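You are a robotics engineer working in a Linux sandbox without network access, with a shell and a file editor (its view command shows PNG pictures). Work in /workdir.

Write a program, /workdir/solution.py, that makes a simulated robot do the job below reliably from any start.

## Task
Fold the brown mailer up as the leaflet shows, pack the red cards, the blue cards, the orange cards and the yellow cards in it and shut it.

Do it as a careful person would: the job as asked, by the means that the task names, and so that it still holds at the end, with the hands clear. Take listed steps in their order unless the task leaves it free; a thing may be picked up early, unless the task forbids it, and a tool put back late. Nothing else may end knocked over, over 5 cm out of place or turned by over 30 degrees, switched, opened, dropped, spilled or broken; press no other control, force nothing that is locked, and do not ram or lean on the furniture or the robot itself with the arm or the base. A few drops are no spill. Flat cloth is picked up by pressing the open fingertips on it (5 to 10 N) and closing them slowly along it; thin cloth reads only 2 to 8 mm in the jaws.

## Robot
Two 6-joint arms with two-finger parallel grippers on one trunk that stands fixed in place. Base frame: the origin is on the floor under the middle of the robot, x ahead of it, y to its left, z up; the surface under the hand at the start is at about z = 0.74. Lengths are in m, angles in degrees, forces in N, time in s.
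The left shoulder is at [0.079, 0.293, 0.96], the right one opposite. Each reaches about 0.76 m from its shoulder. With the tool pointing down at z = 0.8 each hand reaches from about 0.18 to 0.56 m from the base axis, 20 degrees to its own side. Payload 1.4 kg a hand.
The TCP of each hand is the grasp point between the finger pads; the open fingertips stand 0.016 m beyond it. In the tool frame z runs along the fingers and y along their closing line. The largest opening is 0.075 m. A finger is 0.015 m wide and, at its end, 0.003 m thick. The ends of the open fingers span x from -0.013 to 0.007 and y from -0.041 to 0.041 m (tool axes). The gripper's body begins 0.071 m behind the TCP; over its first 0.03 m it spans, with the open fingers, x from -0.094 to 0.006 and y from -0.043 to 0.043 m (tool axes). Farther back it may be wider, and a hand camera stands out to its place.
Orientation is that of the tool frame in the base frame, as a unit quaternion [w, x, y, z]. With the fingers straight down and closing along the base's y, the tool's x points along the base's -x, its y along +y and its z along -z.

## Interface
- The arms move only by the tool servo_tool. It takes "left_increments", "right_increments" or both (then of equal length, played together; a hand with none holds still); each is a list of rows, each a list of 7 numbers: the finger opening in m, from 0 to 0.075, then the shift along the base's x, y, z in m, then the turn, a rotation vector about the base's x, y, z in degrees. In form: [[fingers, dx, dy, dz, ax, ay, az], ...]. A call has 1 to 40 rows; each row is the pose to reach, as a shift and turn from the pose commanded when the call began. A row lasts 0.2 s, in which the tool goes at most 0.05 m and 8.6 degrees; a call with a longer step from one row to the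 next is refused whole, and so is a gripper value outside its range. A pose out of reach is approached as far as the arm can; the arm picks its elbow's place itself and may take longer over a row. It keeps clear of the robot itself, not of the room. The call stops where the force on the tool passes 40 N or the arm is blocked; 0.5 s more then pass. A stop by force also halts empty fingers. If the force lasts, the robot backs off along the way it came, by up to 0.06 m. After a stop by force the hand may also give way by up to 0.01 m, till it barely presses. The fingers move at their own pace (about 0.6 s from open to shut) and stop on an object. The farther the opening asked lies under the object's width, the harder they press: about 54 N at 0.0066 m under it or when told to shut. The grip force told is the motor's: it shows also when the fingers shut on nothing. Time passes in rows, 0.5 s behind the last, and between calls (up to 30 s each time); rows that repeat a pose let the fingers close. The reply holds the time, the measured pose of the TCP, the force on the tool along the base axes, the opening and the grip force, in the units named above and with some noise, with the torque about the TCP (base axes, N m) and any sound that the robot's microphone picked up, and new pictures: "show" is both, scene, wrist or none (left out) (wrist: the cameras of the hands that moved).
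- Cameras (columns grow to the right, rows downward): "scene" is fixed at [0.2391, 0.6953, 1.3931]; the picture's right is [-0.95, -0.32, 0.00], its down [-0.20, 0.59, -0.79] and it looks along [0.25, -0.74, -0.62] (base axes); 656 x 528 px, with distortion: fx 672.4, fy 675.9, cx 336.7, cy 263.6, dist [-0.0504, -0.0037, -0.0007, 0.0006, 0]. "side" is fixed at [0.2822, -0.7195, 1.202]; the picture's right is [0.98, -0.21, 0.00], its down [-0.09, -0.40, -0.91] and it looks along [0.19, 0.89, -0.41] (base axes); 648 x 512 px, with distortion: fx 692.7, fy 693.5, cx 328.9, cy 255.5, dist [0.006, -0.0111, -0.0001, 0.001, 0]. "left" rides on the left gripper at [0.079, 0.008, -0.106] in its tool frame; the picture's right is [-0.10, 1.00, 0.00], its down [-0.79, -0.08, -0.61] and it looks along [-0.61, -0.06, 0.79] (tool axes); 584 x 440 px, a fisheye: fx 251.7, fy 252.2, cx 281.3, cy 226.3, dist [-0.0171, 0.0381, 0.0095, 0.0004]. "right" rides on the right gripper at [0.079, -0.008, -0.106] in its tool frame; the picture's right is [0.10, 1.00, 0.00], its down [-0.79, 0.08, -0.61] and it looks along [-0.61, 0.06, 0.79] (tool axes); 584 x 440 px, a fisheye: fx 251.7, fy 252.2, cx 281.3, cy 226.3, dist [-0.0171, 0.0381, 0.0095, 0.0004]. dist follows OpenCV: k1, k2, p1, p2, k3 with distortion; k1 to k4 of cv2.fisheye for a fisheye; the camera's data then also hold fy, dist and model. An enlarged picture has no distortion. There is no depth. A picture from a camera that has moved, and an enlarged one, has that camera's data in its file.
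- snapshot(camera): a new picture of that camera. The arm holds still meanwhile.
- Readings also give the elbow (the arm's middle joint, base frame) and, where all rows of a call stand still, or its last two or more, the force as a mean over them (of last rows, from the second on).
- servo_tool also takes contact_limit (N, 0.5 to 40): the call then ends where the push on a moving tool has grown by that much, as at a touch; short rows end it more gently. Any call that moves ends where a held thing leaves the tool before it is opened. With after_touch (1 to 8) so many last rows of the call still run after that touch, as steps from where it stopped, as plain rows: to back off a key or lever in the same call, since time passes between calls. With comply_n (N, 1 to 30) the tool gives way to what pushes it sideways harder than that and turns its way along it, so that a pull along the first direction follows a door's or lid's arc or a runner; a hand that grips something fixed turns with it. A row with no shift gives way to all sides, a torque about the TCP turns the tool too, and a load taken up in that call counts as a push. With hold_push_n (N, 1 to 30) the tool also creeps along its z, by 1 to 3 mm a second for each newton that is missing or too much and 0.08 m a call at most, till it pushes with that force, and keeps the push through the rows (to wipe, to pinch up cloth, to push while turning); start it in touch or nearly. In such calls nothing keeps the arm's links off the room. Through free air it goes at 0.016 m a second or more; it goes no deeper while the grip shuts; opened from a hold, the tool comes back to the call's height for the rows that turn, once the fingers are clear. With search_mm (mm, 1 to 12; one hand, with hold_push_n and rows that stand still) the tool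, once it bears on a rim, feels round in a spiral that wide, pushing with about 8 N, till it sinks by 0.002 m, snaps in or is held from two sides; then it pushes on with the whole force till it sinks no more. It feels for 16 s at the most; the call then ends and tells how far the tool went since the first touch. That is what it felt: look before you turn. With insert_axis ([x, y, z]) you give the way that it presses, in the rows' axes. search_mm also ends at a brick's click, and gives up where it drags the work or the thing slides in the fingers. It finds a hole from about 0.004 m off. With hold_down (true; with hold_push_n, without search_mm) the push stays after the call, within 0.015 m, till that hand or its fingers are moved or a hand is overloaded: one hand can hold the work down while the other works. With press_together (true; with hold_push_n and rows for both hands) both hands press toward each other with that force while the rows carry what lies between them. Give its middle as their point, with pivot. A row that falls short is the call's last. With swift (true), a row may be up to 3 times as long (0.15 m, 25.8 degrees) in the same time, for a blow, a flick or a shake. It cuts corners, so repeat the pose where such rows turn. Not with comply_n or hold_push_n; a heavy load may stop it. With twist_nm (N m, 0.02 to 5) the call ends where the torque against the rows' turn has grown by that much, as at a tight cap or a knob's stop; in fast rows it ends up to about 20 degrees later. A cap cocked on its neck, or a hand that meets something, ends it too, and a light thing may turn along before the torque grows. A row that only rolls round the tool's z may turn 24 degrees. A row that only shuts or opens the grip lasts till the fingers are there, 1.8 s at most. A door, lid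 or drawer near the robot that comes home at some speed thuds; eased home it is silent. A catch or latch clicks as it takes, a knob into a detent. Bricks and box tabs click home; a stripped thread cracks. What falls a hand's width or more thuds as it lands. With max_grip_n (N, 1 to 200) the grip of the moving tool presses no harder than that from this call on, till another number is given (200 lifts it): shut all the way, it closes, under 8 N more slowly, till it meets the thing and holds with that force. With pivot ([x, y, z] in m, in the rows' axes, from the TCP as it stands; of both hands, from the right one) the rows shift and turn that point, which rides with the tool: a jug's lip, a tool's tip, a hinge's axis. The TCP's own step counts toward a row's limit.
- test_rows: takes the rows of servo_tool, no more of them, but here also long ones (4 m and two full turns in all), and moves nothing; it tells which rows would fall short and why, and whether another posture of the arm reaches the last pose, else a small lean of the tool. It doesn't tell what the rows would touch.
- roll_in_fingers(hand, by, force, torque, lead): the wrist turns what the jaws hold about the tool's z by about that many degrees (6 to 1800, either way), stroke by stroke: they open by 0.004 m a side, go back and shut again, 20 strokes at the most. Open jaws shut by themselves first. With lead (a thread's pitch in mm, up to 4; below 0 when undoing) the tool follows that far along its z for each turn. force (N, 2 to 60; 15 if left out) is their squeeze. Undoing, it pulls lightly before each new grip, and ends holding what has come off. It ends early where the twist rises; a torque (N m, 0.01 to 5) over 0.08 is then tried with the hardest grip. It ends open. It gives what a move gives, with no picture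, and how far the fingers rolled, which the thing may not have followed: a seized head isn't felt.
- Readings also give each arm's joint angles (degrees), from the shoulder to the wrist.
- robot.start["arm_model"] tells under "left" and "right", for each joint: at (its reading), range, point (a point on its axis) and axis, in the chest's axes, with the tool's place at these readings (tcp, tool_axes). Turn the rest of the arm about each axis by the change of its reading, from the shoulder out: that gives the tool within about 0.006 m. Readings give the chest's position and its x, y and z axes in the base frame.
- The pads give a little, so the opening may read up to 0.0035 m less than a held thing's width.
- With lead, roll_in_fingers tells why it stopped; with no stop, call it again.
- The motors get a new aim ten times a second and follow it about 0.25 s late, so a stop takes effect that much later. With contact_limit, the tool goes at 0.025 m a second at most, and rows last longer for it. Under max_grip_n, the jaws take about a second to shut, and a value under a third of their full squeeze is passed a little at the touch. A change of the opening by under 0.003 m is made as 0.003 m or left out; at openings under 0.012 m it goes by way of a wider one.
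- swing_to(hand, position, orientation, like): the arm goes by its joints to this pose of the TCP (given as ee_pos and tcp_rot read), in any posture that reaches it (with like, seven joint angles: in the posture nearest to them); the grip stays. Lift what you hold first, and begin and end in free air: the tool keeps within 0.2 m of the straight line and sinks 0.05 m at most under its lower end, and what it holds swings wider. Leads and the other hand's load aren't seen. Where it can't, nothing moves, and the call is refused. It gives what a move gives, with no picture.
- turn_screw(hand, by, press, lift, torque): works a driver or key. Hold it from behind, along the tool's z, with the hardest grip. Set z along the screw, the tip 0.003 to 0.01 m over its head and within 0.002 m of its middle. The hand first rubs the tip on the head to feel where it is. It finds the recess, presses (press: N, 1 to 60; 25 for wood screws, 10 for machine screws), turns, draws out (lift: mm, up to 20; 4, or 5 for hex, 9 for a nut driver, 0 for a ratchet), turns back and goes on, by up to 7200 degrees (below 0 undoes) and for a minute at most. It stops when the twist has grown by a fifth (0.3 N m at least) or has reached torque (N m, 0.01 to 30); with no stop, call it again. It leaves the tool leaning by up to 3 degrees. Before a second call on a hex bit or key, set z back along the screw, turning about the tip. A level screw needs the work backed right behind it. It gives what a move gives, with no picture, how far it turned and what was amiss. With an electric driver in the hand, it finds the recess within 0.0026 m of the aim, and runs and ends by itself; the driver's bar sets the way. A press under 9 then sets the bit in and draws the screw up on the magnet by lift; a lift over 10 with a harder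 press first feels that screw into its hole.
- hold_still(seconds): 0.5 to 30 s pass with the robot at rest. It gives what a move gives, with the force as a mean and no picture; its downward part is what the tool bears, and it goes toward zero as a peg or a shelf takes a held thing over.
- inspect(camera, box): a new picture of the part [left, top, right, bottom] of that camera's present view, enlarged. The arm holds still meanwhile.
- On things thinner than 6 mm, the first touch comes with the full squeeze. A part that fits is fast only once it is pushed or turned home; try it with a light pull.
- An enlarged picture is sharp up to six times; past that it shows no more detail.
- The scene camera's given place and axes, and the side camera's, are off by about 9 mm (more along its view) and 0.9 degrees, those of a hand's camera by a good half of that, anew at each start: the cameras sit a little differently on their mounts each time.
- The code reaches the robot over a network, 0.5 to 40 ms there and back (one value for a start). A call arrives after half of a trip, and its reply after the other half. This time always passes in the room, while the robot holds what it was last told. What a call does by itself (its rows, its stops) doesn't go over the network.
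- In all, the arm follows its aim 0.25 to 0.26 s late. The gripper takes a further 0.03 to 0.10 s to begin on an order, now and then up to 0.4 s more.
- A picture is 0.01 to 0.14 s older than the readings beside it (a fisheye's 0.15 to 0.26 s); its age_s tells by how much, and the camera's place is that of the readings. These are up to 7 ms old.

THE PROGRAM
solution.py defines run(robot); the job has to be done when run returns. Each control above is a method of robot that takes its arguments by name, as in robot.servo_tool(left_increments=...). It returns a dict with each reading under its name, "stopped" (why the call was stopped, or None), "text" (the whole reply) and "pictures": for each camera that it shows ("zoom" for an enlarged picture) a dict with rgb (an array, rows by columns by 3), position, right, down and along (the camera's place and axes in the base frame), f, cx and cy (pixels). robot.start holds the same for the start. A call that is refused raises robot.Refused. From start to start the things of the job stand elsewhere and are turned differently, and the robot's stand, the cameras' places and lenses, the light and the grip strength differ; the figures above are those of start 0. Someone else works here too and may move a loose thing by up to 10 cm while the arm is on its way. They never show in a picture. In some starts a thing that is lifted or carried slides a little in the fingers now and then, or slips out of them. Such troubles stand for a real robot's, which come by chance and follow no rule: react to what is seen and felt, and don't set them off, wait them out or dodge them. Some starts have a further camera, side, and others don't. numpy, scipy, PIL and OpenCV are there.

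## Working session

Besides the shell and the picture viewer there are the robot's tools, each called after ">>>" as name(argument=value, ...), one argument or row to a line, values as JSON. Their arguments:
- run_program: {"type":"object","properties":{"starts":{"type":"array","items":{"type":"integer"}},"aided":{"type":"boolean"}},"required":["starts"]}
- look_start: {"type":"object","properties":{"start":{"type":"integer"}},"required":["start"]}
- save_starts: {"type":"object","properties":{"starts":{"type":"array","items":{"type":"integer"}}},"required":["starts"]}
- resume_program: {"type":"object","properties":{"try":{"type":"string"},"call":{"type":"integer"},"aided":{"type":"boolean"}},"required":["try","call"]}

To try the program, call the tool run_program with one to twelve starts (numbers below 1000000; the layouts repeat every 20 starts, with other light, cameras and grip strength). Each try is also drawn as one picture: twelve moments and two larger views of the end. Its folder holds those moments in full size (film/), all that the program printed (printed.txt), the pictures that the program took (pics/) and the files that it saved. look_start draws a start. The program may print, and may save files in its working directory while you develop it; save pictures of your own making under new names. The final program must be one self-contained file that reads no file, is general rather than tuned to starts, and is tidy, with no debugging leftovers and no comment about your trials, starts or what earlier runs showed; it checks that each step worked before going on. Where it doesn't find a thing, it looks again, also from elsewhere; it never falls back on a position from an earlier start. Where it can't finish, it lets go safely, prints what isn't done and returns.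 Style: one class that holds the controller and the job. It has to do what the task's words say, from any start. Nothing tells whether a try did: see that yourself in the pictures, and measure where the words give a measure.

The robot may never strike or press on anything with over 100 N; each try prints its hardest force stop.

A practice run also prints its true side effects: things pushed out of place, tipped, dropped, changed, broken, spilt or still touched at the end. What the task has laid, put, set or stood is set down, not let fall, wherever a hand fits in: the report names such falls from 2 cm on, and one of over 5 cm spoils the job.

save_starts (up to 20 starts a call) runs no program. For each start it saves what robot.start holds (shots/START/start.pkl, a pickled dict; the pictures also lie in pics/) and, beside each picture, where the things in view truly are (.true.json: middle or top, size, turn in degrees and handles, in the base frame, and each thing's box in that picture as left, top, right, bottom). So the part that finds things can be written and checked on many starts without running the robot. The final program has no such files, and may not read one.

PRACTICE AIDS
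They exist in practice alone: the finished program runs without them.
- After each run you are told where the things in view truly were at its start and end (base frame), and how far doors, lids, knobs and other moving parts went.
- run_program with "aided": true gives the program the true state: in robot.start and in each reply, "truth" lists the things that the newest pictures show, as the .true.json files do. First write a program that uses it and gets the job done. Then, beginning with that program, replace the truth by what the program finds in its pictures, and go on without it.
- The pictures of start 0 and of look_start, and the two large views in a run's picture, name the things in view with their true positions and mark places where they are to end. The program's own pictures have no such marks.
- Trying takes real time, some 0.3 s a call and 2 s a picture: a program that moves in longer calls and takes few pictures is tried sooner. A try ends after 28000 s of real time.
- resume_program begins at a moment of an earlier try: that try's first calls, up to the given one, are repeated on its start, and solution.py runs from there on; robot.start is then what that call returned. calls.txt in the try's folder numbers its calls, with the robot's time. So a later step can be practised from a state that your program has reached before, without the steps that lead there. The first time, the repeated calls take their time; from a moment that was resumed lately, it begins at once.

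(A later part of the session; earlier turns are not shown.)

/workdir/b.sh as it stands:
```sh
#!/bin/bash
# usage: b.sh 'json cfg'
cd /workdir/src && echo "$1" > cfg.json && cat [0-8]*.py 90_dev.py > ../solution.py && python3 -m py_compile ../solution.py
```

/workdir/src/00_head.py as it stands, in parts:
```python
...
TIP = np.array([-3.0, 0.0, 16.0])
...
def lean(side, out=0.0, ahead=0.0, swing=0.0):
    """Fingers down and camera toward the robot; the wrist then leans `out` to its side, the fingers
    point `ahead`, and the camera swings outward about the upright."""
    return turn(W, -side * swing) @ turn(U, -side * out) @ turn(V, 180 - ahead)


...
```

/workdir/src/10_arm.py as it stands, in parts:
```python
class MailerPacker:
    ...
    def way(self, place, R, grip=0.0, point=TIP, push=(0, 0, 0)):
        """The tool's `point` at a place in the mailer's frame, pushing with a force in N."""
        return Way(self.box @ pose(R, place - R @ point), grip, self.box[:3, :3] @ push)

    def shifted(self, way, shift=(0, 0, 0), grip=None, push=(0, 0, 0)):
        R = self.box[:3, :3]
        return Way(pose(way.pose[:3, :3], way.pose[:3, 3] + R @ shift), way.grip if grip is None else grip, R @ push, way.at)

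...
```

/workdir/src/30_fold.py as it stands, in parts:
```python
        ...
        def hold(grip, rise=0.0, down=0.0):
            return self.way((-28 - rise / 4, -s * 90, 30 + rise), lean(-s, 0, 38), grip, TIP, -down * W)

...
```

```bash
cd /workdir && cat src/30_fold.py
```

```text
    # ---- Holding ----

    def place(self, way):
        return apply(inv(self.box) @ way.pose, TIP)

    def route(self, s, way, height, wide=None):
        """Way points that rise to a height, go round the mailer that wide, and come down to the way point."""
        ways = [self.shifted(w, max(0, height - self.place(w)[2]) * W) for w in (self.goal[s], way)]
        if wide:
            ways[1:1] = [self.shifted(w, max(0, wide - s * self.place(w)[1]) * s * V) for w in ways]
        return ways + [way]

    def hold_down(self, s, spot, R, span=0, slant=20, force=20.0):
        way = self.way([*spot, HALF], R, span, CORNER)
        self.move({s: self.route(s, self.shifted(way, 16 * W - slant * U), 75) + [self.shifted(way, 9 * W)]})
        self.move({s: [way, self.shifted(way, push=-force * W)]}, speed=60)

    def lift_off(self, s, slant=12):
        here = self.shifted(self.goal[s])
        self.move({s: [here, here, self.shifted(here, 12 * W)]}, speed=80)
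        above = self.shifted(here, 75 * W - slant * U)
        self.move({s: [self.shifted(here, 18 * W - slant * U), above, self.shifted(above, max(0, 130 - s * self.place(here)[1]) * s * V)]})

    def park(self, *hands, height=85):
        self.move({s: self.route(s, self.way((-10, s * 235, 110), lean(s, 20, 15)), height, 200) for s in hands})

    # ---- Creasing ----

    def pinch_up(self, s, edge, inward, R, length, force, angle=32):
        """Raises a flat panel with one hand: one fingertip presses on the card beyond the crease while
        the other squeezes the panel's edge and rolls it up. Tells whether the edge stayed on the pad."""
        across, axis = V * np.sign(inward @ R[:, 1]), np.cross(W, inward)
        foot = edge + (length + 74) / 2 * inward + HALF * W

        def reach(a):
            return foot - edge - length * ((1 - cos(a)) * inward + sin(a) * W) + HALF * W

        def at(a, grip, push=0.0, more=0):
            d = reach(a)
            roll = np.degrees(np.arctan2(-d[2], d @ inward)) + more
            span = 75 if grip == 75 else np.linalg.norm(d)
            way = self.way(foot, turn(axis, roll) @ R, grip, CORNER + across * span / 2, -push * W)
            return way._replace(at=CORNER + across * span / 5)

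        self.move({s: self.route(s, self.shifted(at(0, 75), 10 * W), 0 if self.goal[s].grip == 75 else 75)})
        self.move({s: [at(0, 75), at(0, 75, force)]}, speed=50, rest=1)
        self.move({s: at(0, 20, force)}, speed=400, rest=7, max_grip_n=0.6 * force)
        first = self.opening(s)
        if first > length:
            self.move({s: [at(a, 20, force, 5) for a in np.linspace(0, angle, 5)[1:]]}, speed=50, rest=1)
        held = first > length and self.opening(s) > length - 6
        self.note('pinch', first, self.opening(s), self.tip(s, CORNER - across * self.opening(s) / 2)[2])
        self.move({s: self.goal[s]._replace(grip=75)}, speed=400, rest=3, max_grip_n=200)
        loose = self.shifted(self.goal[s])
        self.move({s: [loose, self.shifted(loose, 12 * W - 6 * inward), self.shifted(at(0, 75), 40 * W - 8 * inward)]}, speed=80)
        return held

    def pad_arc(self, crease, inward, R, length, angles, push=0.0, bite=13):
        """Way points of a finger pad that folds a panel: first by its edge, then by its face."""
        pad = TIP - V * 20 * np.sign(inward @ R[:, 1])
        slope = np.degrees(np.arcsin(inward @ R[:, 2]))
        ways = []
        for a in angles:
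            along, normal = sin(a) * W - cos(a) * inward, -sin(a) * inward - cos(a) * W
            reach = bite * (sin(slope) * inward - cos(slope) * W if a < 90 - slope else -along)
            place = crease + length * along + HALF * normal + reach
            force = push * np.interp(a, [12, 40], [0, 1])
            ways.append(self.way(place + max(0, 2 - place[2]) * W, R, 40, pad, -force * normal))
        return ways

    def fold_over(self, s, line, inward, length, R, hold, most, push, dwell=0):
        """Gets a pad under a panel's raised edge and folds the panel over while the other hand holds."""
        arc = self.pad_arc(line, inward, R, length, np.linspace(12, most, 15), push)
        self.move({s: self.route(s, self.shifted(arc[0], 25 * W - 18 * inward), 45) + [self.shifted(arc[0], 4 * W - 10 * inward)]}, speed=90)
        self.hold_down(-s, *hold)
        self.move({s: [self.shifted(arc[0], -6 * inward)] + arc}, speed=50, rest=3)
        self.peek('pressed')
        self.dwell(dwell)
        back = self.pad_arc(line, inward, R, length, np.linspace(most, 60, 7))
        self.move({s: back + [self.shifted(back[-1], 48 * W - 8 * inward)]}, speed=80)
        self.lift_off(-s)

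    def dwell(self, seconds):
        """Card that is held folded springs back less."""
        for _ in range(round(seconds / 30)):
            self.reading = self.robot.hold_still(seconds=30)

    def make_room(self, s):
        """Takes the other hand out to its own side."""
        other = self.goal[-s]
        rise, shift = max(0, 85 - self.place(other)[2]) * W, max(0, 190 + s * self.place(other)[1]) * -s * V
        self.move({-s: [self.shifted(other, rise), self.shifted(other, rise + shift)]})

    def lift_panel(self, s, *pinch):
        self.make_room(s)
        if not any(self.pinch_up(s, *pinch) for _ in range(4)):
            raise Setback('a panel could not be lifted off the table')

    def crease_wing(self, s):
        self.lift_panel(s, np.array([200, s * 130, 0]), -s * V, lean(s, 0, 33), 48, 20)
        self.locate('pinched')
        self.fold_over(s, np.array([200, s * 82, 0]), -s * V, 48, lean(s, 20, 33), ((185, -s * 26), lean(-s, 22, 25)), 172, 4.5, 30)
        self.angles['wing', s] = 90
        self.peek('wing')

    def lift_side(self, s):
        self.lift_panel(s, np.array([0, s * 213.2, 0]), -s * V, lean(s, 0, 15), 59, 20, 36)
        self.angles['inner', s] = 9
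        self.park(s)

    def crease_front_wall(self, s):
        self.lift_panel(s, np.array([-121.7, s * 40, 0]), U, lean(s, 0, 20, 90), 57.7, 26, 36)
        self.locate('pinched')
        self.fold_over(s, np.array([-64, s * 22, 0]), U, 57.7, lean(s, -18, 38, 90), ((23, -s * 30), lean(-s, -2, 36, 90), 0, 0, 25), 152, 7, 30)
        self.angles['front'] = 86
        self.peek('front wall')

    def slide(self, target):
        """Draws the blank over the table with a fingertip on each side wall."""
        def spot(s, box, height=0.0, push=(0, 0, 0)):
            R, u = lean(s, 0, 4, 80), np.clip(285 - apply(self.box, s * 135 * V)[0], 10, 50)
            return Way(pose(R, apply(box, (u, s * 135, HALF + height)) - R @ TIP), 0, np.array(push, float))

        press = -12 * W
        self.move({s: self.route(s, spot(s, self.box, 9), 75) for s in HAND})
        self.move({s: [spot(s, self.box), spot(s, self.box, 0, press)] for s in HAND}, speed=40, rest=1)
        drag = {s: press + 6 * unit((spot(s, target).pose - spot(s, self.box).pose)[:3, 3] + 1e-6) for s in HAND}
        self.move({s: [spot(s, blend(self.box, target, t), 0, drag[s]) for t in np.linspace(0, 1, 5)] for s in HAND}, speed=60, rest=1)
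        self.move({s: [spot(s, target, 0, press), spot(s, target), spot(s, target, 75)] for s in HAND}, speed=80)
        self.box = target

    def sweep(self, crease, angle, panel, spot, R, push=0.0, gap=0.0, grip=0.0, finger=(1, -1), sideways=False):
        """The way point that pushes a panel with a crease at that angle."""
        shape = {**self.angles, crease: angle}
        way = self.against(shape, panel, spot, R, grip, finger, gap)
        normal, z = panel_poses(shape)[panel][:3, 2], R[:, 2]
        if sideways:
            normal = normal + 0.7 * max(0, -z @ normal) / z[1] * V
        return self.shifted(way, push=push * normal)

    def above_table(self, way, height=1.5):
        low = apply(inv(self.box) @ way.pose, finger_points(way.grip))[:, 2].min()
        return way._replace(pose=self.shifted(way, max(0, height - HALF - low) * W).pose)

    def crease_flap(self, s, most=176, dwell=60):
        self.lift_panel(s, np.array([298, s * 40, 0]), -U, lean(s, 0, 38, 90), 51.4, 24, 36)
        self.angles['flap'] = 14
        self.locate('pinched')
        self.stroke_flap(s, most, dwell)

    def stroke_flap(self, s, most=176, dwell=60):
        def at(a, push=0.0, gap=0.0):
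            spot = np.interp(a, [60, 150], [284, 281]), s * np.interp(a, [15, 50, 150], [65, 58, 52])
            R, grip = lean(s, np.interp(a, [60, 130], [56, 45]), 18), np.interp(a, [100, 140], [40, 0])
            return self.above_table(self.sweep('flap', a, 'flap', spot, R, push, gap, grip, (s,), True))

        first = self.angles['flap']
        start = at(first, gap=1)
        self.move({s: self.route(s, self.shifted(start, 22 * s * V + 5 * W), 75, 130)})
        self.hold_down(-s, (160, s * 15), lean(-s, 28, 28), force=24)
        self.move({s: [start] + [at(a, np.interp(a - first, [0, 25], [0, 6.5])) for a in np.linspace(first, most, 16)]}, speed=50, rest=3)
        self.peek('pressed', at=(200, 0, 20))
        self.dwell(dwell)
        back = [at(a) for a in np.linspace(most, 85, 7)]
        self.move({s: back + [self.shifted(back[-1], 50 * s * V + 50 * W)]}, speed=80)
        self.angles['flap'] = 105
        self.lift_off(-s)
        self.peek('flap', at=(200, 0, 20))

    def crease_back_wall(self, s, station, most=160):
        """Takes the lid by a wing and carries it over the base, nearly level: that folds the back wall
        forward and the lid back, out of the hands' way. Then draws the blank to the station."""
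        def at(a, pitch, grip=0.0, force=0.0, height=19.5):
            lid = panel_poses({'back': a, 'lid': pitch - a})['lid']
            way = self.way(apply(lid, (148, s * 82, height)), lid[:3, :3] @ lean(s), grip, np.zeros(3), force * (cos(a) * W - sin(a) * U))
            return way._replace(at=apply(inv(way.pose) @ self.box @ lid, (105, s * (82 - 35 * sin(a)), 0)))

        def reached():
            u, _, w = self.tip(s, apply(inv(at(0, 0).pose) @ self.box, (122.3, s * 82, 0)))
            return np.degrees(np.arctan2(w, u - 64))

        R = lean(-s, 12, 34, 90)
        self.move({s: self.route(s, at(0, 0, 40, height=78), 62) + [at(0, 0, 40)]})
        self.hold_down(-s, (-22, -s * 21), R, slant=0, force=26)
        self.move({s: at(0, 0)}, speed=60, rest=4)
        self.note('wing grip', self.opening(s))
        arc = np.linspace(0, 140, 10)[1:]
        force = np.interp(arc, [30, 70], [9.5, 7.3])
        self.move({s: [at(a, a / 12, 0, f) for a, f in zip(arc, force)],
                   -s: [self.shifted(self.goal[-s], push=0.85 * f * sin(a) * U - 26 * W) for a, f in zip(arc, force)]}, speed=60, rest=2)
        self.note(reached())
        self.peek('z')
        free, top = self.shifted(self.goal[-s]), self.way((28, -s * 50, 44), R, 0, CORNER)
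        self.move({-s: [free, self.shifted(free, 55 * W - 5 * U - 35 * s * V), self.shifted(top, 14 * W), top]}, speed=80)
        for force in range(6, 27, 3):
            a = min(most, reached() + 8)
            lid = panel_poses({'back': a, 'lid': 12 - a})['lid']
            self.move({s: at(a, 12, 0, 6), -s: self.way(apply(lid, (131, -s * 50, HALF)), R, 0, CORNER, -force * W)}, speed=40, rest=3)
            self.note(force, reached())
            self.peek('press', cams=('side',))
            if reached() > most - 4:
                break
        self.dwell(30)
        self.peek('dwelt')
        self.move({-s: [self.shifted(self.goal[-s]), self.shifted(top, 14 * W), self.shifted(top, 50 * W - 50 * U)]}, speed=80)
        self.make_room(s)
        self.move({s: [at(a, 12) for a in np.linspace(most, 92, 5)]}, speed=60, rest=2)
        self.angles.update(back=88, lid=-75)
        self.peek('back')
        self.box = station
        self.move({s: at(92, 12)}, speed=70, rest=2)
        self.move({s: at(92, 12, 30)}, speed=100, rest=2)
        self.move({s: at(92, 12, 30, height=75)})
        self.peek('back wall')

    def crease_ear(self, s, end, most=138, dwell=30):
        """Folds an ear in past the right angle; `end` is 1 at the back and -1 at the front."""
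        name = ('back ear' if end > 0 else 'front ear', s)

        def at(a, push=0.0, gap=0.0):
            R = lean(s, 52, 32) if end > 0 else lean(s, np.interp(a, [100, 140], [-12, 0]), 38, 90)
            return self.sweep(name, a, name, (end * 87, s * 135), R, push, gap)

        first = self.angles.get(name, 0)
        start = at(first, gap=12)
        self.move({s: self.route(s, self.shifted(start, 30 * s * V + 25 * W), 85, 175) + [start]})
        self.move({s: [at(a, np.interp(a - first, [0, 30], [0, 1.8])) for a in np.linspace(first, most, 12)]}, speed=50, rest=3)
        self.peek('pressed')
        self.dwell(dwell)
        back = [at(a) for a in np.linspace(most, 65, 6)]
        self.move({s: back + [self.shifted(back[-1], 45 * s * V + 25 * W)]}, speed=80)
        self.angles[name] = 82
        self.peek('ear')

    def hold_base(self, s):
        self.hold_down(s, (-14, s * 34), lean(s, 0, 28, 84), slant=0, force=18)

    def right_walls(self, s):
        """Pushes the end walls a little past upright, so that they stop as upright as they can."""
        for name, panel, spot, R in (('back', 'back', (104, s * 74), lean(s, 62, 0)), ('front', 'front', (-108, s * 50), lean(s, -12, 30, 90))):
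            start = self.sweep(name, 58, panel, spot, R, gap=3)
            aside = 55 * s * V + 20 * W
            self.move({s: self.route(s, self.shifted(start, aside if name == 'back' else 30 * W), 85, 175) + [start]})
            self.move({s: [self.sweep(name, a, panel, spot, R, push) for a, push in ((75, 0), (93, 2))]}, speed=50, rest=8)
            self.move({s: [start, self.shifted(start, aside if name == 'back' else 30 * W)]}, speed=80)
            self.angles[name] = 85

    def roll_side(self, s):
        """The near hand raises a side wall against the ears and bends its inner half over them. The
        other hand pinches it flat, and the near hand presses the tabs into their slots."""
        inner = ('inner', s)

        def behind(outer, top, inward=0.0, down=0.0, gap=0.0):
            shape = {('outer', s): outer, ('top', s): top, inner: self.angles[inner] + min(outer, 5)}
            spot = np.interp(outer, [30, 90], [0, 30]), s * np.interp(outer, [0, 30, 70], [208, 196, 175])
            R = lean(s, np.interp(outer, [20, 80], [44, 59]), np.interp(outer, [20, 80], [24, 8]))
            way = self.above_table(self.against(shape, inner, spot, R, np.interp(outer, [60, 90], [0, 48]), (-s,), gap))
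            return self.shifted(way, push=-s * inward * V - down * W)

        def on_top(down):
            return self.way((32, s * 78, 56), lean(s, 61, 9), 42, TIP - s * V * 21, -down * W)._replace(at=TIP - s * V * 21 - 12 * W)

        def astride(v, w, down=0.0, gap=0.0):
            grip = 94.8 - v + gap
            return self.way((-16, s * v, w), lean(s, 0, 34), grip, TIP - s * V * grip / 2, -down * W)

        def show(tag):
            self.note(self.tip(s, TIP - s * V * self.opening(s) / 2), self.load(s), self.tip(-s, TIP - s * V * self.opening(-s) / 2), self.opening(-s), self.heard)
            self.peek(tag, half=130, at=(0, s * 60, 50))

        if not getattr(self, 'skip', 0):
            self.move({s: self.route(s, self.shifted(behind(0, 0, gap=2), 22 * s * V + 6 * W), 85, 200)})
            rise = [behind(a, min(a, 6), min(a / 8, 2.3) * sin(a), -min(a / 8, 2.3) * cos(a)) for a in np.linspace(0, 90, 10)]
            self.move({s: [behind(0, 0, gap=2)] + rise}, speed=50)
            self.move({s: [behind(90, *stage) for stage in ((15, 6, 3), (30, 4.5, 6.5), (50, 2, 8.5), (70, 0.8, 9))] + [on_top(9)]}, speed=40, rest=1)
            show('over')
            self.checkpoint('over')
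        self.skip = 0
        loose = self.shifted(self.goal[-s])
        self.move({-s: [loose, loose, self.shifted(loose, 15 * W), self.shifted(loose, 75 * W - 10 * s * V), astride(20, 85, gap=-30), astride(62, 76, gap=10)]}, speed=80)
        self.settle(-s)
        self.move({-s: [astride(62, 50, 1, 8), astride(63, 38, 5, 3), astride(65, 24, 4, 1), astride(68, 9, 3, 1)],
                   s: [on_top(9), on_top(9), on_top(4), on_top(1)]}, speed=40)
        show('down')
        self.move({-s: [astride(76, 8, 1), astride(85.8, 8)._replace(grip=0)]}, speed=30, rest=4)
        show('pinched')
        self.checkpoint('astride')
        self.move({-s: self.goal[-s]}, rest=2, max_grip_n=4)
        for force in (12, 18, 22, 25, 28):
            self.move({s: on_top(force)}, speed=40, rest=3)
            show('press %d' % force)
            if self.heard:
                break
        else:
            self.move({-s: self.goal[-s]._replace(grip=12)}, rest=4)
            show('eased')
        self.checkpoint('home')
        self.release_side(s)

    def release_side(self, s):
        loose = self.shifted(self.goal[s])
        self.move({s: [loose, loose, self.shifted(loose, 9 * W + 8 * s * V), self.shifted(loose, 25 * W + 70 * s * V)]}, speed=80)
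        self.move({-s: self.goal[-s]._replace(grip=30)}, speed=200, rest=2, max_grip_n=200)
        self.move({-s: [self.shifted(self.goal[-s], 65 * W - 10 * U), self.shifted(self.goal[-s], 70 * W - 10 * U - 120 * s * V)]}, speed=80)
        self.angles.update({('outer', s): 90, ('top', s): 90, ('inner', s): 90})
        self.heard = []
        self.park(LEFT, RIGHT)
        self.peek('side')

    def close_lid(self, s):
        """One hand holds a side wall while the other swings the lid over; it presses the lid home alone."""
        def hold(grip, rise=0.0, down=0.0):
            return self.way((-28 - rise / 4, -s * 90, 30 + rise), lean(-s, 0, 38), grip, TIP, -down * W)

        def at(a, push=0.0, gap=0.0):
            spot, R = (np.interp(a, [0, 60], [205, 222]), s * np.interp(a, [-20, 60], [62, 40])), lean(s, np.interp(a, [0, 70], [58, 40]), 12)
            way = self.sweep('lid', a, 'lid', spot, R, push, gap)
            return way if a < 30 else self.shifted(way, push=push / sin(a) * (-W - 0.1 * cos(a) * U))

        first = self.angles['lid']
        start = at(first, gap=8)
        self.move({-s: self.route(-s, hold(30, 50), 85) + [hold(30)], s: self.route(s, self.shifted(start, 50 * s * V), 85, 170) + [start]})
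        self.move({-s: [hold(0), hold(0), hold(0, 0, 10)]}, speed=80, rest=2)
        self.move({s: [at(a, np.interp(a - first, [0, 20], [0, 2.5])) for a in np.linspace(first, 42, 14)]}, speed=60, rest=1)
        self.note(self.tip(s), self.load(s))
        self.peek('half shut', half=150, at=(0, 0, 80))
        self.move({-s: [hold(0), hold(30), hold(30), self.shifted(hold(30), 42 * W - 42 * U), self.shifted(hold(30), 50 * W - 50 * U - 90 * s * V)]}, speed=80)
        for part in ((52, 62), (68, 74), (82, 90)):
            self.move({s: [at(a, 2.5) for a in part]}, speed=40, rest=1)
            self.note(self.tip(s), self.load(s), self.heard)
            self.peek('closing', half=150, at=(0, 0, 80))
        self.checkpoint('closing')
        for f in (6, 12):
            self.move({s: at(92, f)}, speed=40, rest=3)
            self.note(self.tip(s), self.load(s), self.heard)
            self.peek('pressed', half=150, at=(0, 0, 80))
        self.dwell(30)
        self.move({s: [at(92), at(80), self.shifted(at(80), 50 * W + 80 * s * V)]}, speed=60)
        self.angles['lid'] = 90
        self.peek('shut', half=150, at=(0, 0, 80))
```

```bash
cd /workdir && cat src/90_dev.py && cat dev/mock2.py
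```

```text
import pickle, json, time, os
np.set_printoptions(precision=1, suppress=True, linewidth=170)
MOCK = False
CFG = json.load(open('/workdir/src/cfg.json'))
NAMES = {'front wall': 'front', 'back wall': 'back', 'lid': 'lid', 'tuck flap': 'flap', 'lid flap': 'flap', 'flap': 'flap'}
for _s in HAND:
    for _a, _b in (('back ear', 'back ear'), ('front ear', 'front ear'), ('outer wall', 'outer'), ('wall top', 'top'), ('inner wall', 'inner'), ('lid wing', 'wing')):
        NAMES[HAND[_s] + ' ' + _a] = (_b, _s)
def short(n): return n if isinstance(n, str) else ''.join(w[0] for w in n[0].split()) + 'LR'[n[1] < 0]
class Proxy:
    def __init__(s, robot): s._r = robot; s.n = 0; s.start = robot.start; s.Refused = robot.Refused
    def __getattr__(s, name):
        f = getattr(s._r, name)
        def g(**kw):
            s.n += 1; r = f(**kw)
            odd = [l for l in r['text'].split('\n') if name == 'servo_tool' and not l.startswith(('t:', 'left_', 'right_', 'chest', 'left joints allow', 'right joints allow', 'stops so far'))]
            if odd: print('NOTE', s.n, [o[:230] for o in odd])
            if name == 'hold_still' and hasattr(s, 'job'): s.job.reading = r
            return r
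        return g
class Dev(MailerPacker):
    def dev_hook(self, *a): pass
    def note(self, *a): print(*[np.round(x, 1) if isinstance(x, (float, np.ndarray)) else x for x in a])
    def zoom(self, cam, half=190, at=(30, 0, 45)):
        p = self.first['pictures'][cam]
        C = pose(np.stack([p['right'], p['down'], p['along']], 1), 1000 * np.array(p['position']))
        P = apply(inv(C) @ self.box, at); u = P[:2] / P[2] * p['f'] + [p['cx'], p['cy']]; r = half * p['f'] / P[2]; h, w = p['rgb'].shape[:2]
        out = self.robot.inspect(camera=cam, box=[int(max(0, u[0] - r)), int(max(0, u[1] - r * .8)), int(min(w, u[0] + r)), int(min(h, u[1] + r * .8))])
        if not MOCK: cv2.imwrite('z%d.jpg' % self.robot.n, out['pictures']['zoom']['rgb'][..., ::-1])
        return out
    def peek(self, tag, half=230, at=(50, 0, 45), cams=('scene', 'side')):
        if MOCK: return
        A, seen = {}, {}
        for cam in cams:
            if cam not in self.first['pictures']: continue
            for t in self.zoom(cam, half, at).get('truth') or []:
                seen[t['name']] = t
                if 'now' in t: A[NAMES.get(t['name'][13:], t['name'])] = t['now']
        self.fresh = A; self.true_angles = {**getattr(self, 'true_angles', {}), **A}; self.seen = {**getattr(self, 'seen', {}), **seen}
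        m = seen.get('brown mailer'); where = ''
        if m:
            self.true_box = self.box_of(seen); D = inv(self.box) @ self.true_box @ self.gauge
            where = 'off %s %.1f tilt %s' % (D[:3, 3], np.degrees(rotvec(D[:3, :3])[2]), m['tilt'])
        print('#%d t%.0f %s:' % (self.robot.n, self.reading['t'], tag), ' '.join('%s %.0f' % (short(k), v) for k, v in sorted(A.items(), key=lambda kv: short(kv[0])) if abs(v) > 0.7), where)
    def measure(self, name, quiet=False):
        if MOCK: return self.angles.get(name, 45)
        c = apply(panel_poses({**self.true_angles, **self.angles})[name], [*PANELS[name].outline.mean(0), 0])
        for cam in ('side', 'scene'):
            if cam not in self.first['pictures']: continue
            A = {NAMES.get(t['name'][13:], t['name']): t['now'] for t in self.zoom(cam, 70, c).get('truth') or [] if 'now' in t}
            self.true_angles.update(A)
            if name in A:
                if not quiet: print('   ', short(name), A[name], end=' ')
                return A[name]
        print('    (%s unseen)' % short(name), end=' '); self.true_angles[name] = self.angles.get(name, 0)
        return self.true_angles[name]
    def box_of(self, seen):
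        m = seen['brown mailer']; P, Q = [[0, 0]], [m['centre'][:2]]
        for n, t in seen.items():
            k = NAMES.get(n[13:])
            if k and 'pivot' in t:
                pn = PANELS[k]; T = panel_poses(self.true_angles)[pn.parent]
                if pn.parent == 'base' or (pn.parent in ('back', ) and abs(self.true_angles.get('back', 0)) < 1 and k == 'lid') or k[0] == 'top': P.append(apply(T, pn.point)[:2]); Q.append(t['pivot'][:2])
        P, Q = np.array(P, float), 1000 * np.array(Q); yaw = np.radians(m['yaw'] + 90)
        if len(P) > 2:
            p, q = P - P.mean(0), Q - Q.mean(0); y2 = np.arctan2((p[:, 0] * q[:, 1] - p[:, 1] * q[:, 0]).sum(), (p * q).sum()); yaw += np.clip(y2 - yaw, -0.009, 0.009)
        R = rot(yaw * W); return pose(R, [*(Q.mean(0) - R[:2, :2] @ P.mean(0)), 741.5])
    def locate(self, tag='locate'):
        if MOCK: return
        self.peek(tag)
        for k in ('front', 'back'):
            if k not in self.fresh and self.angles.get(k, 0) > 5: self.measure(k)
        self.box = self.true_box @ self.gauge; self.angles = dict(self.true_angles)
    def checkpoint(self, name):
        if MOCK: return
        pickle.dump(({k: ({s: tuple(w) for s, w in v.items()} if k == 'goal' else v) for k, v in self.__dict__.items() if k not in ('robot', 'dev_hook')}, self.robot.n), open('ck_%s.pkl' % name, 'wb'))
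        print('== checkpoint', name, 'call', self.robot.n)
def run(robot):
    robot = Proxy(robot)
    if CFG.get('resume'):
        job = Dev.__new__(Dev); d, robot.n = pickle.load(open('/workdir/runs/%s/ck_%s.pkl' % tuple(CFG['resume']), 'rb')); job.__dict__.update(d); job.robot = robot; job.reading = robot.start; job.goal = {s: Way(*w) for s, w in job.goal.items()}
        if not hasattr(job, 'drive'): job.drive = {s: (job.joints(s), 0) for s in HAND}
    else:
        job = Dev(robot); job.first = robot.start; job.true_angles = {}
        if CFG.get('cal'):
            K = pickle.load(open('/workdir/dev/cal.pkl', 'rb'))[CFG['cal']]
            job.trim = {s: K[HAND[s]][:12] for s in HAND}; job.box = K['M'].copy(); job.box[:3, 3] *= 1000
            job.goal = {s: job.goal[s]._replace(pose=job.tool(s)) for s in HAND}
            job.gauge = inv(job.box_of({t['name']: t for t in robot.start['truth']})) @ job.box
        else:
            job.box = job.box_of({t['name']: t for t in robot.start['truth']}); job.gauge = np.eye(4)
    env = dict(globals(), j=job); robot.job = job
    for i, step in enumerate(CFG['steps']):
        if step.startswith('@'): job.checkpoint(step[1:])
        else: exec(step, env)
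"""usage: mock2.py start[,start..] [-v] ; dry-runs solution.py (dev build) without physics"""
import sys,io,contextlib,os,pickle,json
G={'__name__':'sol'}; exec(compile(open('/workdir/solution.py').read(),'solution.py','exec'),G); globals().update({k:v for k,v in G.items() if k!='__name__'})
G['DRIVE_GIVE'][:]=0; G['MOCK']=True
SP=np.array([(0,.09,0,-.118,.018),(0,.04,0,-.125,.007),(0,-.044,0,-.105,.028),(0,-.044,0,-.135,.028),(0,-.003,.038,-.085,.01),(0,-.003,-.038,-.085,.01),(0,-.078,.035,-.088,.01),(0,-.078,-.035,-.088,.01),(0,-.088,0,-.066,.01),(0,-.002,.02,-.06,.009),(0,-.002,-.02,-.06,.009),(0,-.003,0,.008,.007),(0,-.01,0,-.02,.013),(0,-.03,0,-.05,.02),(0,-.085,0,-.11,.013),
 (1,0,0,-.03,.028),(2,.04,0,-.07,.028),(2,.07,0,-.07,.03),(2,.04,0,-.03,.028),(2,0,0,0,.036),(3,0,0,-.06,.03),(3,0,0,-.12,.03),(3,0,0,-.18,.03)])*[1,1000,1000,1000,1000]
def frame(z,x):
    z=unit(z); x=np.asarray(x,float); x=unit(x-z*(x@z)); return np.stack([x,np.cross(z,x),z],1)
def spheres(k,s,q,g=0):
    T,P,Ax=k.chain(s,q)
    if s<0: Ax=Ax*np.array([1,1,1,1,-1,-1])[:,None]
    F=[T,pose(frame(-Ax[5],-Ax[4]),P[5]),pose(frame(np.cross(Ax[4],Ax[3]),Ax[4]),P[3]),pose(frame(P[3]-P[2],Ax[3]),P[3])]
    return np.array([apply(F[int(p[0])],p[1:4]+np.array([0,(np.sign(p[2]) if i in (9,10) else 0)*g/2,0])) for i,p in enumerate(SP)])
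def d_body(c):
    dx=c[:,0]-157; dz=np.maximum(790-c[:,2],c[:,2]-852); d=np.hypot(np.maximum(dx,0),np.maximum(dz,0))+np.minimum(np.maximum(dx,dz),0)-SP[:,4]; return d.min(),int(d.argmin())
def d_arms(a,b):
    d=np.linalg.norm(a[:,None]-b,axis=-1)-SP[:,4,None]-SP[:,4]; return d.min(),tuple(map(int,np.unravel_index(d.argmin(),d.shape)))
def d_table(c):
    d=c[:,2]-SP[:,4]-740; d[11:13]=1000; return d.min(),int(d.argmin())
import functools
@functools.lru_cache(200)
def hand_points(g):
    """points with radii, tool frame"""
    F=finger_points(g).reshape(4,-1,7,3)[:,::3].reshape(-1,3)
    B=np.array([(x,y,z) for x in np.linspace(-94,6,9) for y in np.linspace(-41,41,8) for z in (-64,-74,-84) if abs(y)>40 or x in(-94,6) or z==-64])
    R=np.array([(x,k*(g/2+23),-60) for x in np.linspace(-92,3,8) for k in (1,-1)])
    P=np.vstack([F,B,R]); P=np.c_[P,np.zeros(len(P))]
    return np.vstack([P,SP[[0,2,3,14],1:],[(x,0,-124,6) for x in range(0,90,10)],[(-44,0,z,30) for z in (-160,-185)]])
def poly_dist(outline,Q):
    a=outline; d=np.roll(outline,-1,0)-a; t=np.clip(((Q[:,None,:2]-a)*d).sum(-1)/((d*d).sum(-1)+1e-9),0,1)
    e=np.linalg.norm(Q[:,None,:2]-a-t[...,None]*d,axis=-1).min(1); e[inside(outline,Q)]=0
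    return np.hypot(e,Q[:,2])-1.5
def clearance(T,g,angles,skip=(),tipfree=0):
    H=hand_points(round(g)); H=H[H[:,2]<16-tipfree+.01]; P=apply(T,H[:,:3]); best=(99,None)
    for n,X in panel_poses(angles).items():
        if n is None or n in skip or abs(X[2,2]-1)<1e-3 and abs(X[2,3])<1: continue
        Q=apply(inv(X),P); near=np.abs(Q[:,2])-H[:,3]<best[0]
        if not near.any(): continue
        d=poly_dist(PANELS[n].outline,Q[near])-H[near,3]; i=d.argmin()
        if d[i]<best[0]: best=(d[i],(n,tuple(H[near][i,:3].round().astype(int).tolist())))
    return best
def d_panels(job,T,g): return clearance(inv(job.box)@T,g,job.angles)
class Mock:
    class Refused(Exception): pass
    def __init__(m,start,tag=''):
        m.start=start; m.k=MailerPacker(m); m.q={s:m.k.joints(s) for s in HAND}; m.T={s:m.k.read_pose(s) for s in HAND}; m.g={s:start[HAND[s]+'_grip_width'] for s in HAND}; m.t=0; m.n=0; m.tag=tag; m.bad=[]; m.held={}
    def reply(m):
        r=dict(stopped=None,text='t: 0',t=round(m.t,1),pictures=dict(m.start['pictures'],zoom=m.start['pictures']['scene']),truth=[])
        for s,h in HAND.items():
            T=m.T[s] if s not in m.held else m.held[s]; q=Rotation.from_matrix(T[:3,:3]).as_quat(); r[h+'_ee_pos']=(T[:3,3]/1000).tolist(); r[h+'_tcp_rot']=[q[3],*q[:3]]; r[h+'_wrist_force']=[0,0,0]; r[h+'_grip_width']=.066 if abs(m.g[s]-.02)<1e-6 else m.g[s]; r[h+'_finger_force']=0
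            r[h+'_joint angles']=list(np.insert(np.degrees(m.q[s]),2,0))
        return r
    def servo_tool(m,**kw):
        m.n+=1; R={s:kw[h+'_increments'] for s,h in HAND.items() if h+'_increments' in kw}; T0=dict(m.T); worst={}
        def note(k,v,x):
            if k not in worst or v<worst[k][0]: worst[k]=(round(float(v)),x)
        f=sys._getframe()
        while f and f.f_code.co_name!='move': f=f.f_back
        job,speed=(f.f_locals['self'],f.f_locals['speed']) if f else (None,0)
        pushing={s:any(np.abs(w.push).max()>0 for w in f.f_locals['paths'][s]) for s in R} if f else {}
        for s in R:
            m.held.pop(s,None)
            if f and np.abs(job.goal[s].push).max()>0: m.held[s]=job.goal[s].pose
        N=len(next(iter(R.values())))
        for i in range(N):
            m.t+=0.2
            for s,rows in R.items():
                r=rows[i]; m.g[s]=r[0]; m.T[s]=pose(rot(np.radians(r[4:]))@T0[s][:3,:3],T0[s][:3,3]+1000*np.array(r[1:4])); m.q[s],ok=m.k.solve(s,m.T[s],m.q[s]); lim=m.k.arm[s]['range']; mg=np.degrees(np.minimum(m.q[s]-lim[:,0],lim[:,1]-m.q[s]))
                mg[2]-=13
                if not ok or mg.min()<5: note('ik '+HAND[s],mg.min() if ok else -99,('%d/%d'%(i,N),'j%d'%(mg.argmin()+1)))
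            c={s:spheres(m.k,s,m.q[s],1000*m.g[s]) for s in HAND}
            for s in R:
                for n,f in (('body',d_body),('table',d_table)):
                    d,j=f(c[s])
                    if d<(28 if n=='body' else -999 if pushing.get(s) else 5): note(n+' '+HAND[s],d,('%d/%d'%(i,N),j))
            for s in R:
                if speed>=100 and not pushing[s]:
                    d,j=d_panels(job,m.T[s],1000*m.g[s])
                    if d<4: note('card '+HAND[s],d,('%d/%d'%(i,N),j))
            d,j=d_arms(c[1],c[-1])
            for s,Th in m.held.items():
                if s not in R:
                    d2,j2=d_arms(spheres(m.k,s,m.k.solve(s,Th,m.q[s])[0],1000*m.g[s]),c[-s])
                    if d2<d: d,j=d2,j2+('held',)
            if d<22: note('arms',d,('%d/%d'%(i,N),j))
        m.t+=0.5
        if worst:
            f=sys._getframe(); where=[]
            while f:
                if f.f_code.co_filename=='solution.py' and f.f_code.co_name not in('g','play','move','run'): where.append('%s:%d'%(f.f_code.co_name,f.f_lineno))
                f=f.f_back
            m.bad.append(worst); print('!!',m.tag,'call',m.n,where[::-1],worst,file=sys.stderr)
        return m.reply()
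    def other(m,**kw): m.n+=1; return m.reply()
    snapshot=inspect=hold_still=test_rows=other
def load(n):
    import glob
    st=pickle.load(open('/workdir/shots/%d/start.pkl'%n,'rb')); T={}
    for f in glob.glob('/workdir/shots/%d/pics/*.true.json'%n):
        d=json.load(open(f))
        for t in (d if isinstance(d,list) else d.get('things',d)): T[t['name']]=t
    st['truth']=list(T.values()); return st
if __name__=='__main__':
    os.chdir('/workdir/tmp'); G['CFG'].pop('resume',None); G['CFG'].pop('cal',None); G['CFG']['steps']=G['CFG'].get('before',[])+G['CFG']['steps']
    for n in (range(20) if sys.argv[1]=='all' else map(int,sys.argv[1].split(','))):
        m=Mock(load(n),n)
        with contextlib.redirect_stdout(io.StringIO()) as o: G['run'](m)
        if '-v' in sys.argv: print(o.getvalue())
    print('dry run done: %d calls %.0f s'%(m.n,m.t))
```

```bash
cd /workdir && ls runs/064_start14 runs/064_start14/pics | head -60; cat tmp/built.txt; ls start0/pics tmp | head -150; cat shots/14/pics/000_scene.true.json | head -c 6000
```

```text
runs/064_start14:
calls.txt
ck_astride.pkl
ck_home.pkl
ck_side2.pkl
film
film.png
pics
printed.txt
solution.py
z259.jpg
z260.jpg
z262.jpg
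z263.jpg
z266.jpg
z267.jpg
z272.jpg
z273.jpg
z274.jpg
z275.jpg
z276.jpg
z277.jpg
z278.jpg
z279.jpg

runs/064_start14/pics:
296_zoom.json
296_zoom.png
303_zoom.json
303_zoom.png
304_zoom.json
304_zoom.png
306_zoom.json
306_zoom.png
307_zoom.json
307_zoom.png
310_zoom.json
310_zoom.png
311_zoom.json
311_zoom.png
316_zoom.json
316_zoom.png
317_zoom.json
317_zoom.png
318_zoom.json
318_zoom.png
319_zoom.json
319_zoom.png
320_zoom.json
320_zoom.png
321_zoom.json
321_zoom.png
322_zoom.json
322_zoom.png
323_zoom.json
323_zoom.png
exec(open("/workdir/tmp/before.txt").read()); j.angles.update({(e,s):90 for e in ("back ear","front ear","outer","top","inner") for s in HAND}); j.angles.update(back=88,front=88,lid=-75)
start0/pics:
000_left.json
000_left.png
000_right.json
000_right.png
000_scene.json
000_scene.png
000_side.json
000_side.png

tmp:
a1.pkl
before.txt
built.txt
c1.py
c2.py
c3.py
c4.py
c5.py
c6.py
c7.py
c8.py
c9.py
ck_A.pkl
ck_B.pkl
ck_above.pkl
ck_astride.pkl
ck_back.pkl
ck_corner.pkl
ck_earheld.pkl
ck_ears.pkl
ck_flap.pkl
ck_flat.pkl
ck_front.pkl
ck_home.pkl
ck_inner.pkl
ck_lid.pkl
ck_over.pkl
ck_pressed.pkl
ck_right.pkl
ck_rolled.pkl
ck_slid.pkl
ck_up.pkl
ck_wings.pkl
col2.pkl
env.py
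f1.py
f2.py
fing.pkl
fr.pkl
geo.py
id.pkl
k1.py
k2.py
lay.png
lay.py
lf.py
log.pkl
m1.png
m2.png
mont.py
old_back.txt
pk.py
r1.png
r2.png
rect.py
{"time_s": 0.0, "things": [{"name": "brown mailer", "centre": [0.387, -0.012, 0.741], "size": [0.186, 0.128, 0.003], "yaw": -91.0, "tilt": 0, "foot_top_z": [0.74, 0.743], "box": [256, 269, 360, 347]}, {"name": "red cards", "centre": [0.493, 0.213, 0.749], "size": [0.045, 0.068, 0.018], "yaw": 0.0, "tilt": 0, "foot_top_z": [0.74, 0.758], "box": [280, 382, 327, 431]}, {"name": "brown mailer inside", "top": [0.391, -0.012, 0.743], "size": [0.142, 0.101], "yaw": -91.0}, {"name": "blue cards", "centre": [0.595, -0.2, 0.749], "size": [0.045, 0.068, 0.018], "yaw": 2.0, "tilt": 0, "foot_top_z": [0.74, 0.758], "box": [155, 262, 188, 293]}, {"name": "orange cards", "centre": [0.585, 0.191, 0.749], "size": [0.045, 0.068, 0.018], "yaw": 10.0, "tilt": 0, "foot_top_z": [0.74, 0.758], "box": [215, 393, 266, 444]}, {"name": "yellow cards", "centre": [0.673, -0.243, 0.749], "size": [0.045, 0.068, 0.018], "yaw": -17.0, "tilt": 0, "foot_top_z": [0.74, 0.758], "box": [112, 262, 142, 291]}, {"name": "pink ticket roll", "centre": [0.288, -0.433, 0.755], "size": [0.04, 0.04, 0.03], "yaw": -65.0, "tilt": 0, "foot_top_z": [0.74, 0.77], "box": [264, 182, 280, 201]}, {"name": "pink ticket roll", "centre": [0.36, -0.432, 0.755], "size": [0.04, 0.04, 0.03], "yaw": -15.0, "tilt": 0, "foot_top_z": [0.74, 0.77], "box": [236, 189, 254, 208]}, {"name": "pink ticket roll", "centre": [0.422, -0.388, 0.755], "size": [0.04, 0.04, 0.03], "yaw": 10.0, "tilt": 0, "foot_top_z": [0.74, 0.77], "box": [217, 202, 235, 222]}, {"name": "pink ticket roll", "centre": [0.284, -0.36, 0.755], "size": [0.04, 0.04, 0.03], "yaw": -90.0, "tilt": 0, "foot_top_z": [0.74, 0.77], "box":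 [276, 195, 294, 214]}, {"name": "pink ticket roll", "centre": [0.356, -0.358, 0.755], "size": [0.04, 0.04, 0.03], "yaw": -40.0, "tilt": 0, "foot_top_z": [0.74, 0.77], "box": [248, 202, 266, 222]}, {"name": "peg stand", "centre": [0.547, -0.39, 0.767], "size": [0.16, 0.15, 0.054], "yaw": -90.0, "tilt": 0, "foot_top_z": [0.74, 0.794], "box": [132, 193, 215, 254]}, {"name": "brown mailer right inner wall", "centre": [0.384, -0.198, 0.741], "handles": [[0.384, -0.219, 0.741]], "moves": "turns", "axis": [-1.0, 0.02, 0.0], "pivot": [0.385, -0.17, 0.741], "now": 0.0, "shut_open": [90.0, 0.0], "box": [240, 240, 303, 268]}, {"name": "brown mailer left inner wall", "centre": [0.391, 0.175, 0.741], "handles": [[0.391, 0.196, 0.741]], "moves": "turns", "axis": [1.0, -0.02, 0.0], "pivot": [0.39, 0.146, 0.741], "now": 0.0, "shut_open": [90.0, 0.0], "box": [309, 348, 390, 395]}, {"name": "brown mailer right wall top", "centre": [0.385, -0.167, 0.741], "moves": "turns", "axis": [-1.0, 0.02, 0.0], "pivot": [0.385, -0.163, 0.741], "now": 0.0, "shut_open": [90.0, 0.0], "box": [248, 253, 304, 270]}, {"name": "brown mailer left wall top", "centre": [0.39, 0.143, 0.741], "moves": "turns", "axis": [1.0, -0.02, 0.0], "pivot": [0.39, 0.139, 0.741], "now": 0.0, "shut_open": [90.0, 0.0], "box": [309, 345, 375, 371]}]}
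```

View /workdir/start0/pics/000_scene.png

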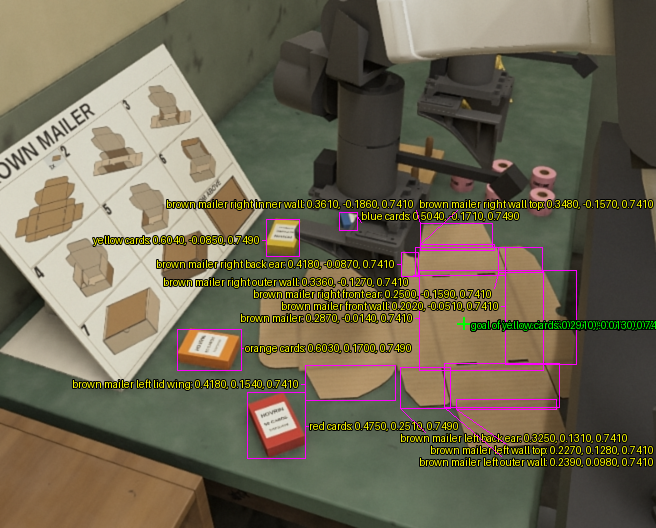

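```bash
cd /workdir && python3 - <<'E'
import re
p='src/30_fold.py'; t=open(p).read()
t=t.replace("return self.way((-28 - rise / 4, -s * 90, 30 + rise), lean(-s, 0, 38), grip, TIP, -down * W)","return self.way((-24 - rise / 8, -s * 90, 30 + rise), lean(-s, 0, 27), grip, TIP, -down * W)")
t=t.replace("self.shifted(hold(30), 42 * W - 42 * U), self.shifted(hold(30), 50 * W - 50 * U - 90 * s * V)]","self.shifted(hold(30), 42 * W - 16 * U), self.shifted(hold(30), 50 * W - 16 * U - 90 * s * V)]")
open(p,'w').write(t)
E
./b.sh "$(cat src/cfg.json)" && python3 dev/mock2.py 14; cat tmp/pk.py
```

```text
dry run done: 12 calls 31 s
"""pk.py run cols scale call... : montage of the zooms taken at these call numbers"""
import sys,glob; sys.path.insert(0,'/workdir/tmp'); from mont import mont
run=glob.glob('/workdir/runs/%s*'%sys.argv[1])[0]
C=list(map(int,sys.argv[4:])); mont([run+'/z%d.jpg'%c for c in C],int(sys.argv[2]),'/workdir/tmp/m1.png',float(sys.argv[3]),C)!! 14 call 2 ['close_lid:651'] {'card right': (4, ('23/24', ('lid', (4, 12, -23))))}
```

View /workdir/runs/064_start14/z278.jpg

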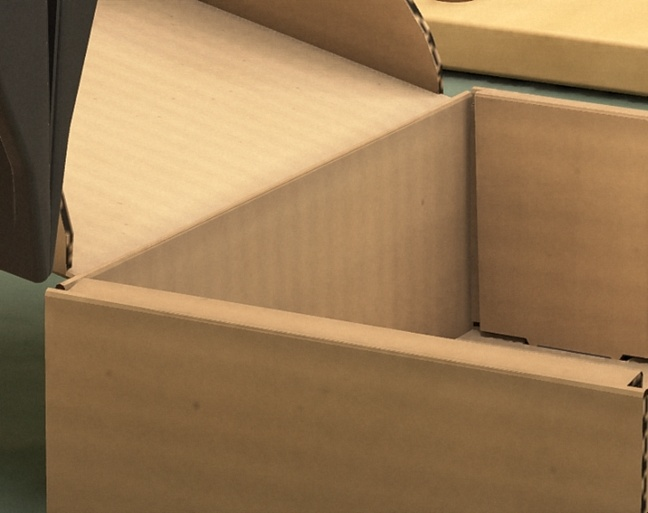

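>>> resume_program(
  try="064_start14",
  call=279,
  aided=true,
)

```text
start 14: the program ran to its end; ended at 854 s after 25 calls; force stops 0; side effects: none; picture: runs/065_start14/film.png
truly, at the start (base frame, m): brown mailer middle [0.387, -0.012, 0.741], turned -91.0 degrees; red cards middle [0.493, 0.213, 0.749], turned 0.0 degrees; brown mailer inside top [0.391, -0.012, 0.743], turned -91.0 degrees; blue cards middle [0.595, -0.2, 0.749], turned 2.0 degrees; orange cards middle [0.585, 0.191, 0.749], turned 10.0 degrees; yellow cards middle [0.673, -0.243, 0.749], turned -17.0 degrees; pink ticket roll middle [0.288, -0.433, 0.755], turned -65.0 degrees; pink ticket roll middle [0.36, -0.432, 0.755], turned -15.0 degrees; pink ticket roll middle [0.422, -0.388, 0.755], turned 10.0 degrees; pink ticket roll middle [0.284, -0.36, 0.755], turned -90.0 degrees; pink ticket roll middle [0.356, -0.358, 0.755], turned -40.0 degrees; peg stand middle [0.547, -0.39, 0.767], turned -90.0 degrees; brown mailer right inner wall middle [0.384, -0.198, 0.741], turned to 0.0 degrees (shut 90.0, open 0.0); brown mailer left inner wall middle [0.391, 0.175, 0.741], turned to 0.0 degrees (shut 90.0, open 0.0); brown mailer right wall top middle [0.385, -0.167, 0.741], turned to 0.0 degrees (shut 90.0, open 0.0); brown mailer left wall top middle [0.39, 0.143, 0.741], turned to 0.0 degrees (shut 90.0, open 0.0)
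truly, at the end (base frame, m): brown mailer middle [0.337, 0.049, 0.741], turned -89.0 degrees; red cards middle [0.493, 0.213, 0.749], turned 0.0 degrees; brown mailer inside top [0.341, 0.049, 0.743], turned -89.0 degrees; blue cards middle [0.595, -0.2, 0.749], turned 2.0 degrees; orange cards middle [0.585, 0.191, 0.749], turned 10.0 degrees; yellow cards middle [0.673, -0.243, 0.749], turned -17.0 degrees; brown mailer left wall top middle [0.335, 0.139, 0.8], turned to 83.1 degrees (shut 90.0, open 0.0); brown mailer left outer wall middle [0.335, 0.143, 0.771], turned to 89.6 degrees (shut 90.0, open 0.0); brown mailer left inner wall middle [0.335, 0.136, 0.772], turned to 96.2 degrees (shut 90.0, open 0.0); brown mailer left lid wing middle [0.414, 0.135, 0.865], turned to 85.0 degrees (shut 90.0, open 0.0); brown mailer left front ear middle [0.299, 0.139, 0.77], turned to 89.6 degrees (shut 90.0, open 0.0); brown mailer right lid wing middle [0.418, -0.026, 0.865], turned to 103.1 degrees (shut 90.0, open 0.0); brown mailer right wall top middle [0.339, -0.041, 0.8], turned to 81.5 degrees (shut 90.0, open 0.0); brown mailer back wall middle [0.401, 0.051, 0.771], turned to 90.6 degrees (shut 90.0, open 0.0); brown mailer lid middle [0.433, 0.052, 0.853], turned to -32.1 degrees (shut 90.0, open 0.0); brown mailer right back ear middle [0.375, -0.04, 0.769], turned to 89.6 degrees (shut 90.0, open 0.0)
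truly, parts that move: brown mailer right inner wall turns from 90 (shut) to 0 (open) degrees: 0 at the start, 0 to 97.7 on the way, 97.7 at the end; brown mailer left inner wall turns from 90 (shut) to 0 (open) degrees: 0 at the start, 0 to 107.7 on the way, 96.2 at the end; brown mailer right wall top turns from 90 (shut) to 0 (open) degrees: 0 at the start, 0 to 81.6 on the way, 81.5 at the end; brown mailer left wall top turns from 90 (shut) to 0 (open) degrees: 0 at the start, 0 to 98.3 on the way, 83.1 at the end; brown mailer left outer wall turns from 90 (shut) to 0 (open) degrees: 88 at the start, 88 to 90.4 on the way, 89.6 at the end; brown mailer right outer wall turns from 90 (shut) to 0 (open) degrees: 89.6 at the start, 89.6 to 89.6 on the way, 89.6 at the end; brown mailer left front ear turns from 90 (shut) to 0 (open) degrees: 89.4 at the start, 89.4 to 89.9 on the way, 89.6 at the end; brown mailer front wall turns from 90 (shut) to 0 (open) degrees: 87.9 at the start, 87.7 to 89.1 on the way, 89.1 at the end
[ 75.7 -72.1 132.7] [-7.7  3.3 -0.5]
#284 t808 half shut: feL 90 flap 103 front 89 iL 98 lid -5 oL 90 tL 83 tR 82 wL 89 wR 103 off [-8.9 -2.   0. ] -4.3 tilt 1
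[ -5.5 -47.8 111.3] [-0.1  0.1 -0.1] []
#288 t814 closing: beR 90 feL 90 iL 96 iR 98 lid -32 oL 90 tL 83 tR 82 wL 85 wR 103 off [-68.1  41.1   0. ] 0.6 tilt 0
[-18.5 -47.9  95.2] [ 0.1  0.3 -0.1] []
#291 t815 closing: beR 90 feL 90 iL 96 iR 98 oL 90 oR 90 tL 83 tR 82 wL 85 wR 103 off [-68.2  41.2   0. ] 0.6 tilt 0
[-29.7 -47.2  68.8] [ 0.  -0.2  0.3] []
#294 t817 closing: beR 90 feL 90 iL 96 iR 98 oL 90 oR 90 tL 83 tR 82 wL 85 wR 103 off [-68.2  41.2   0. ] 0.6 tilt 0
== checkpoint closing call 294
[-37.9 -53.4  58.8] [ 0.7  1.  -3.1] []
#297 t819 pressed: beR 90 feL 90 iL 96 iR 98 oL 90 oR 90 tL 83 tR 82 wL 85 wR 103 off [-68.2  41.2   0. ] 0.6 tilt 0
[-61.7 -75.3  27.7] [ 0.5 -0.5  0.1] []
#300 t820 pressed: beR 90 feL 90 iL 96 iR 98 oL 90 oR 90 tL 83 tR 82 wL 85 wR 103 off [-68.2  41.2   0. ] 0.6 tilt 0
#304 t854 shut: back 91 beR 90 feL 90 iL 96 lid -32 oL 90 tL 83 tR 82 wL 85 wR 103 off [-65.8  45.5   0. ] 1.6 tilt 0
== checkpoint shut call 304
```

```bash
cd /workdir && python3 tmp/pk.py 065 2 0.8 283 284 287 288
```

```text
(no output)
```

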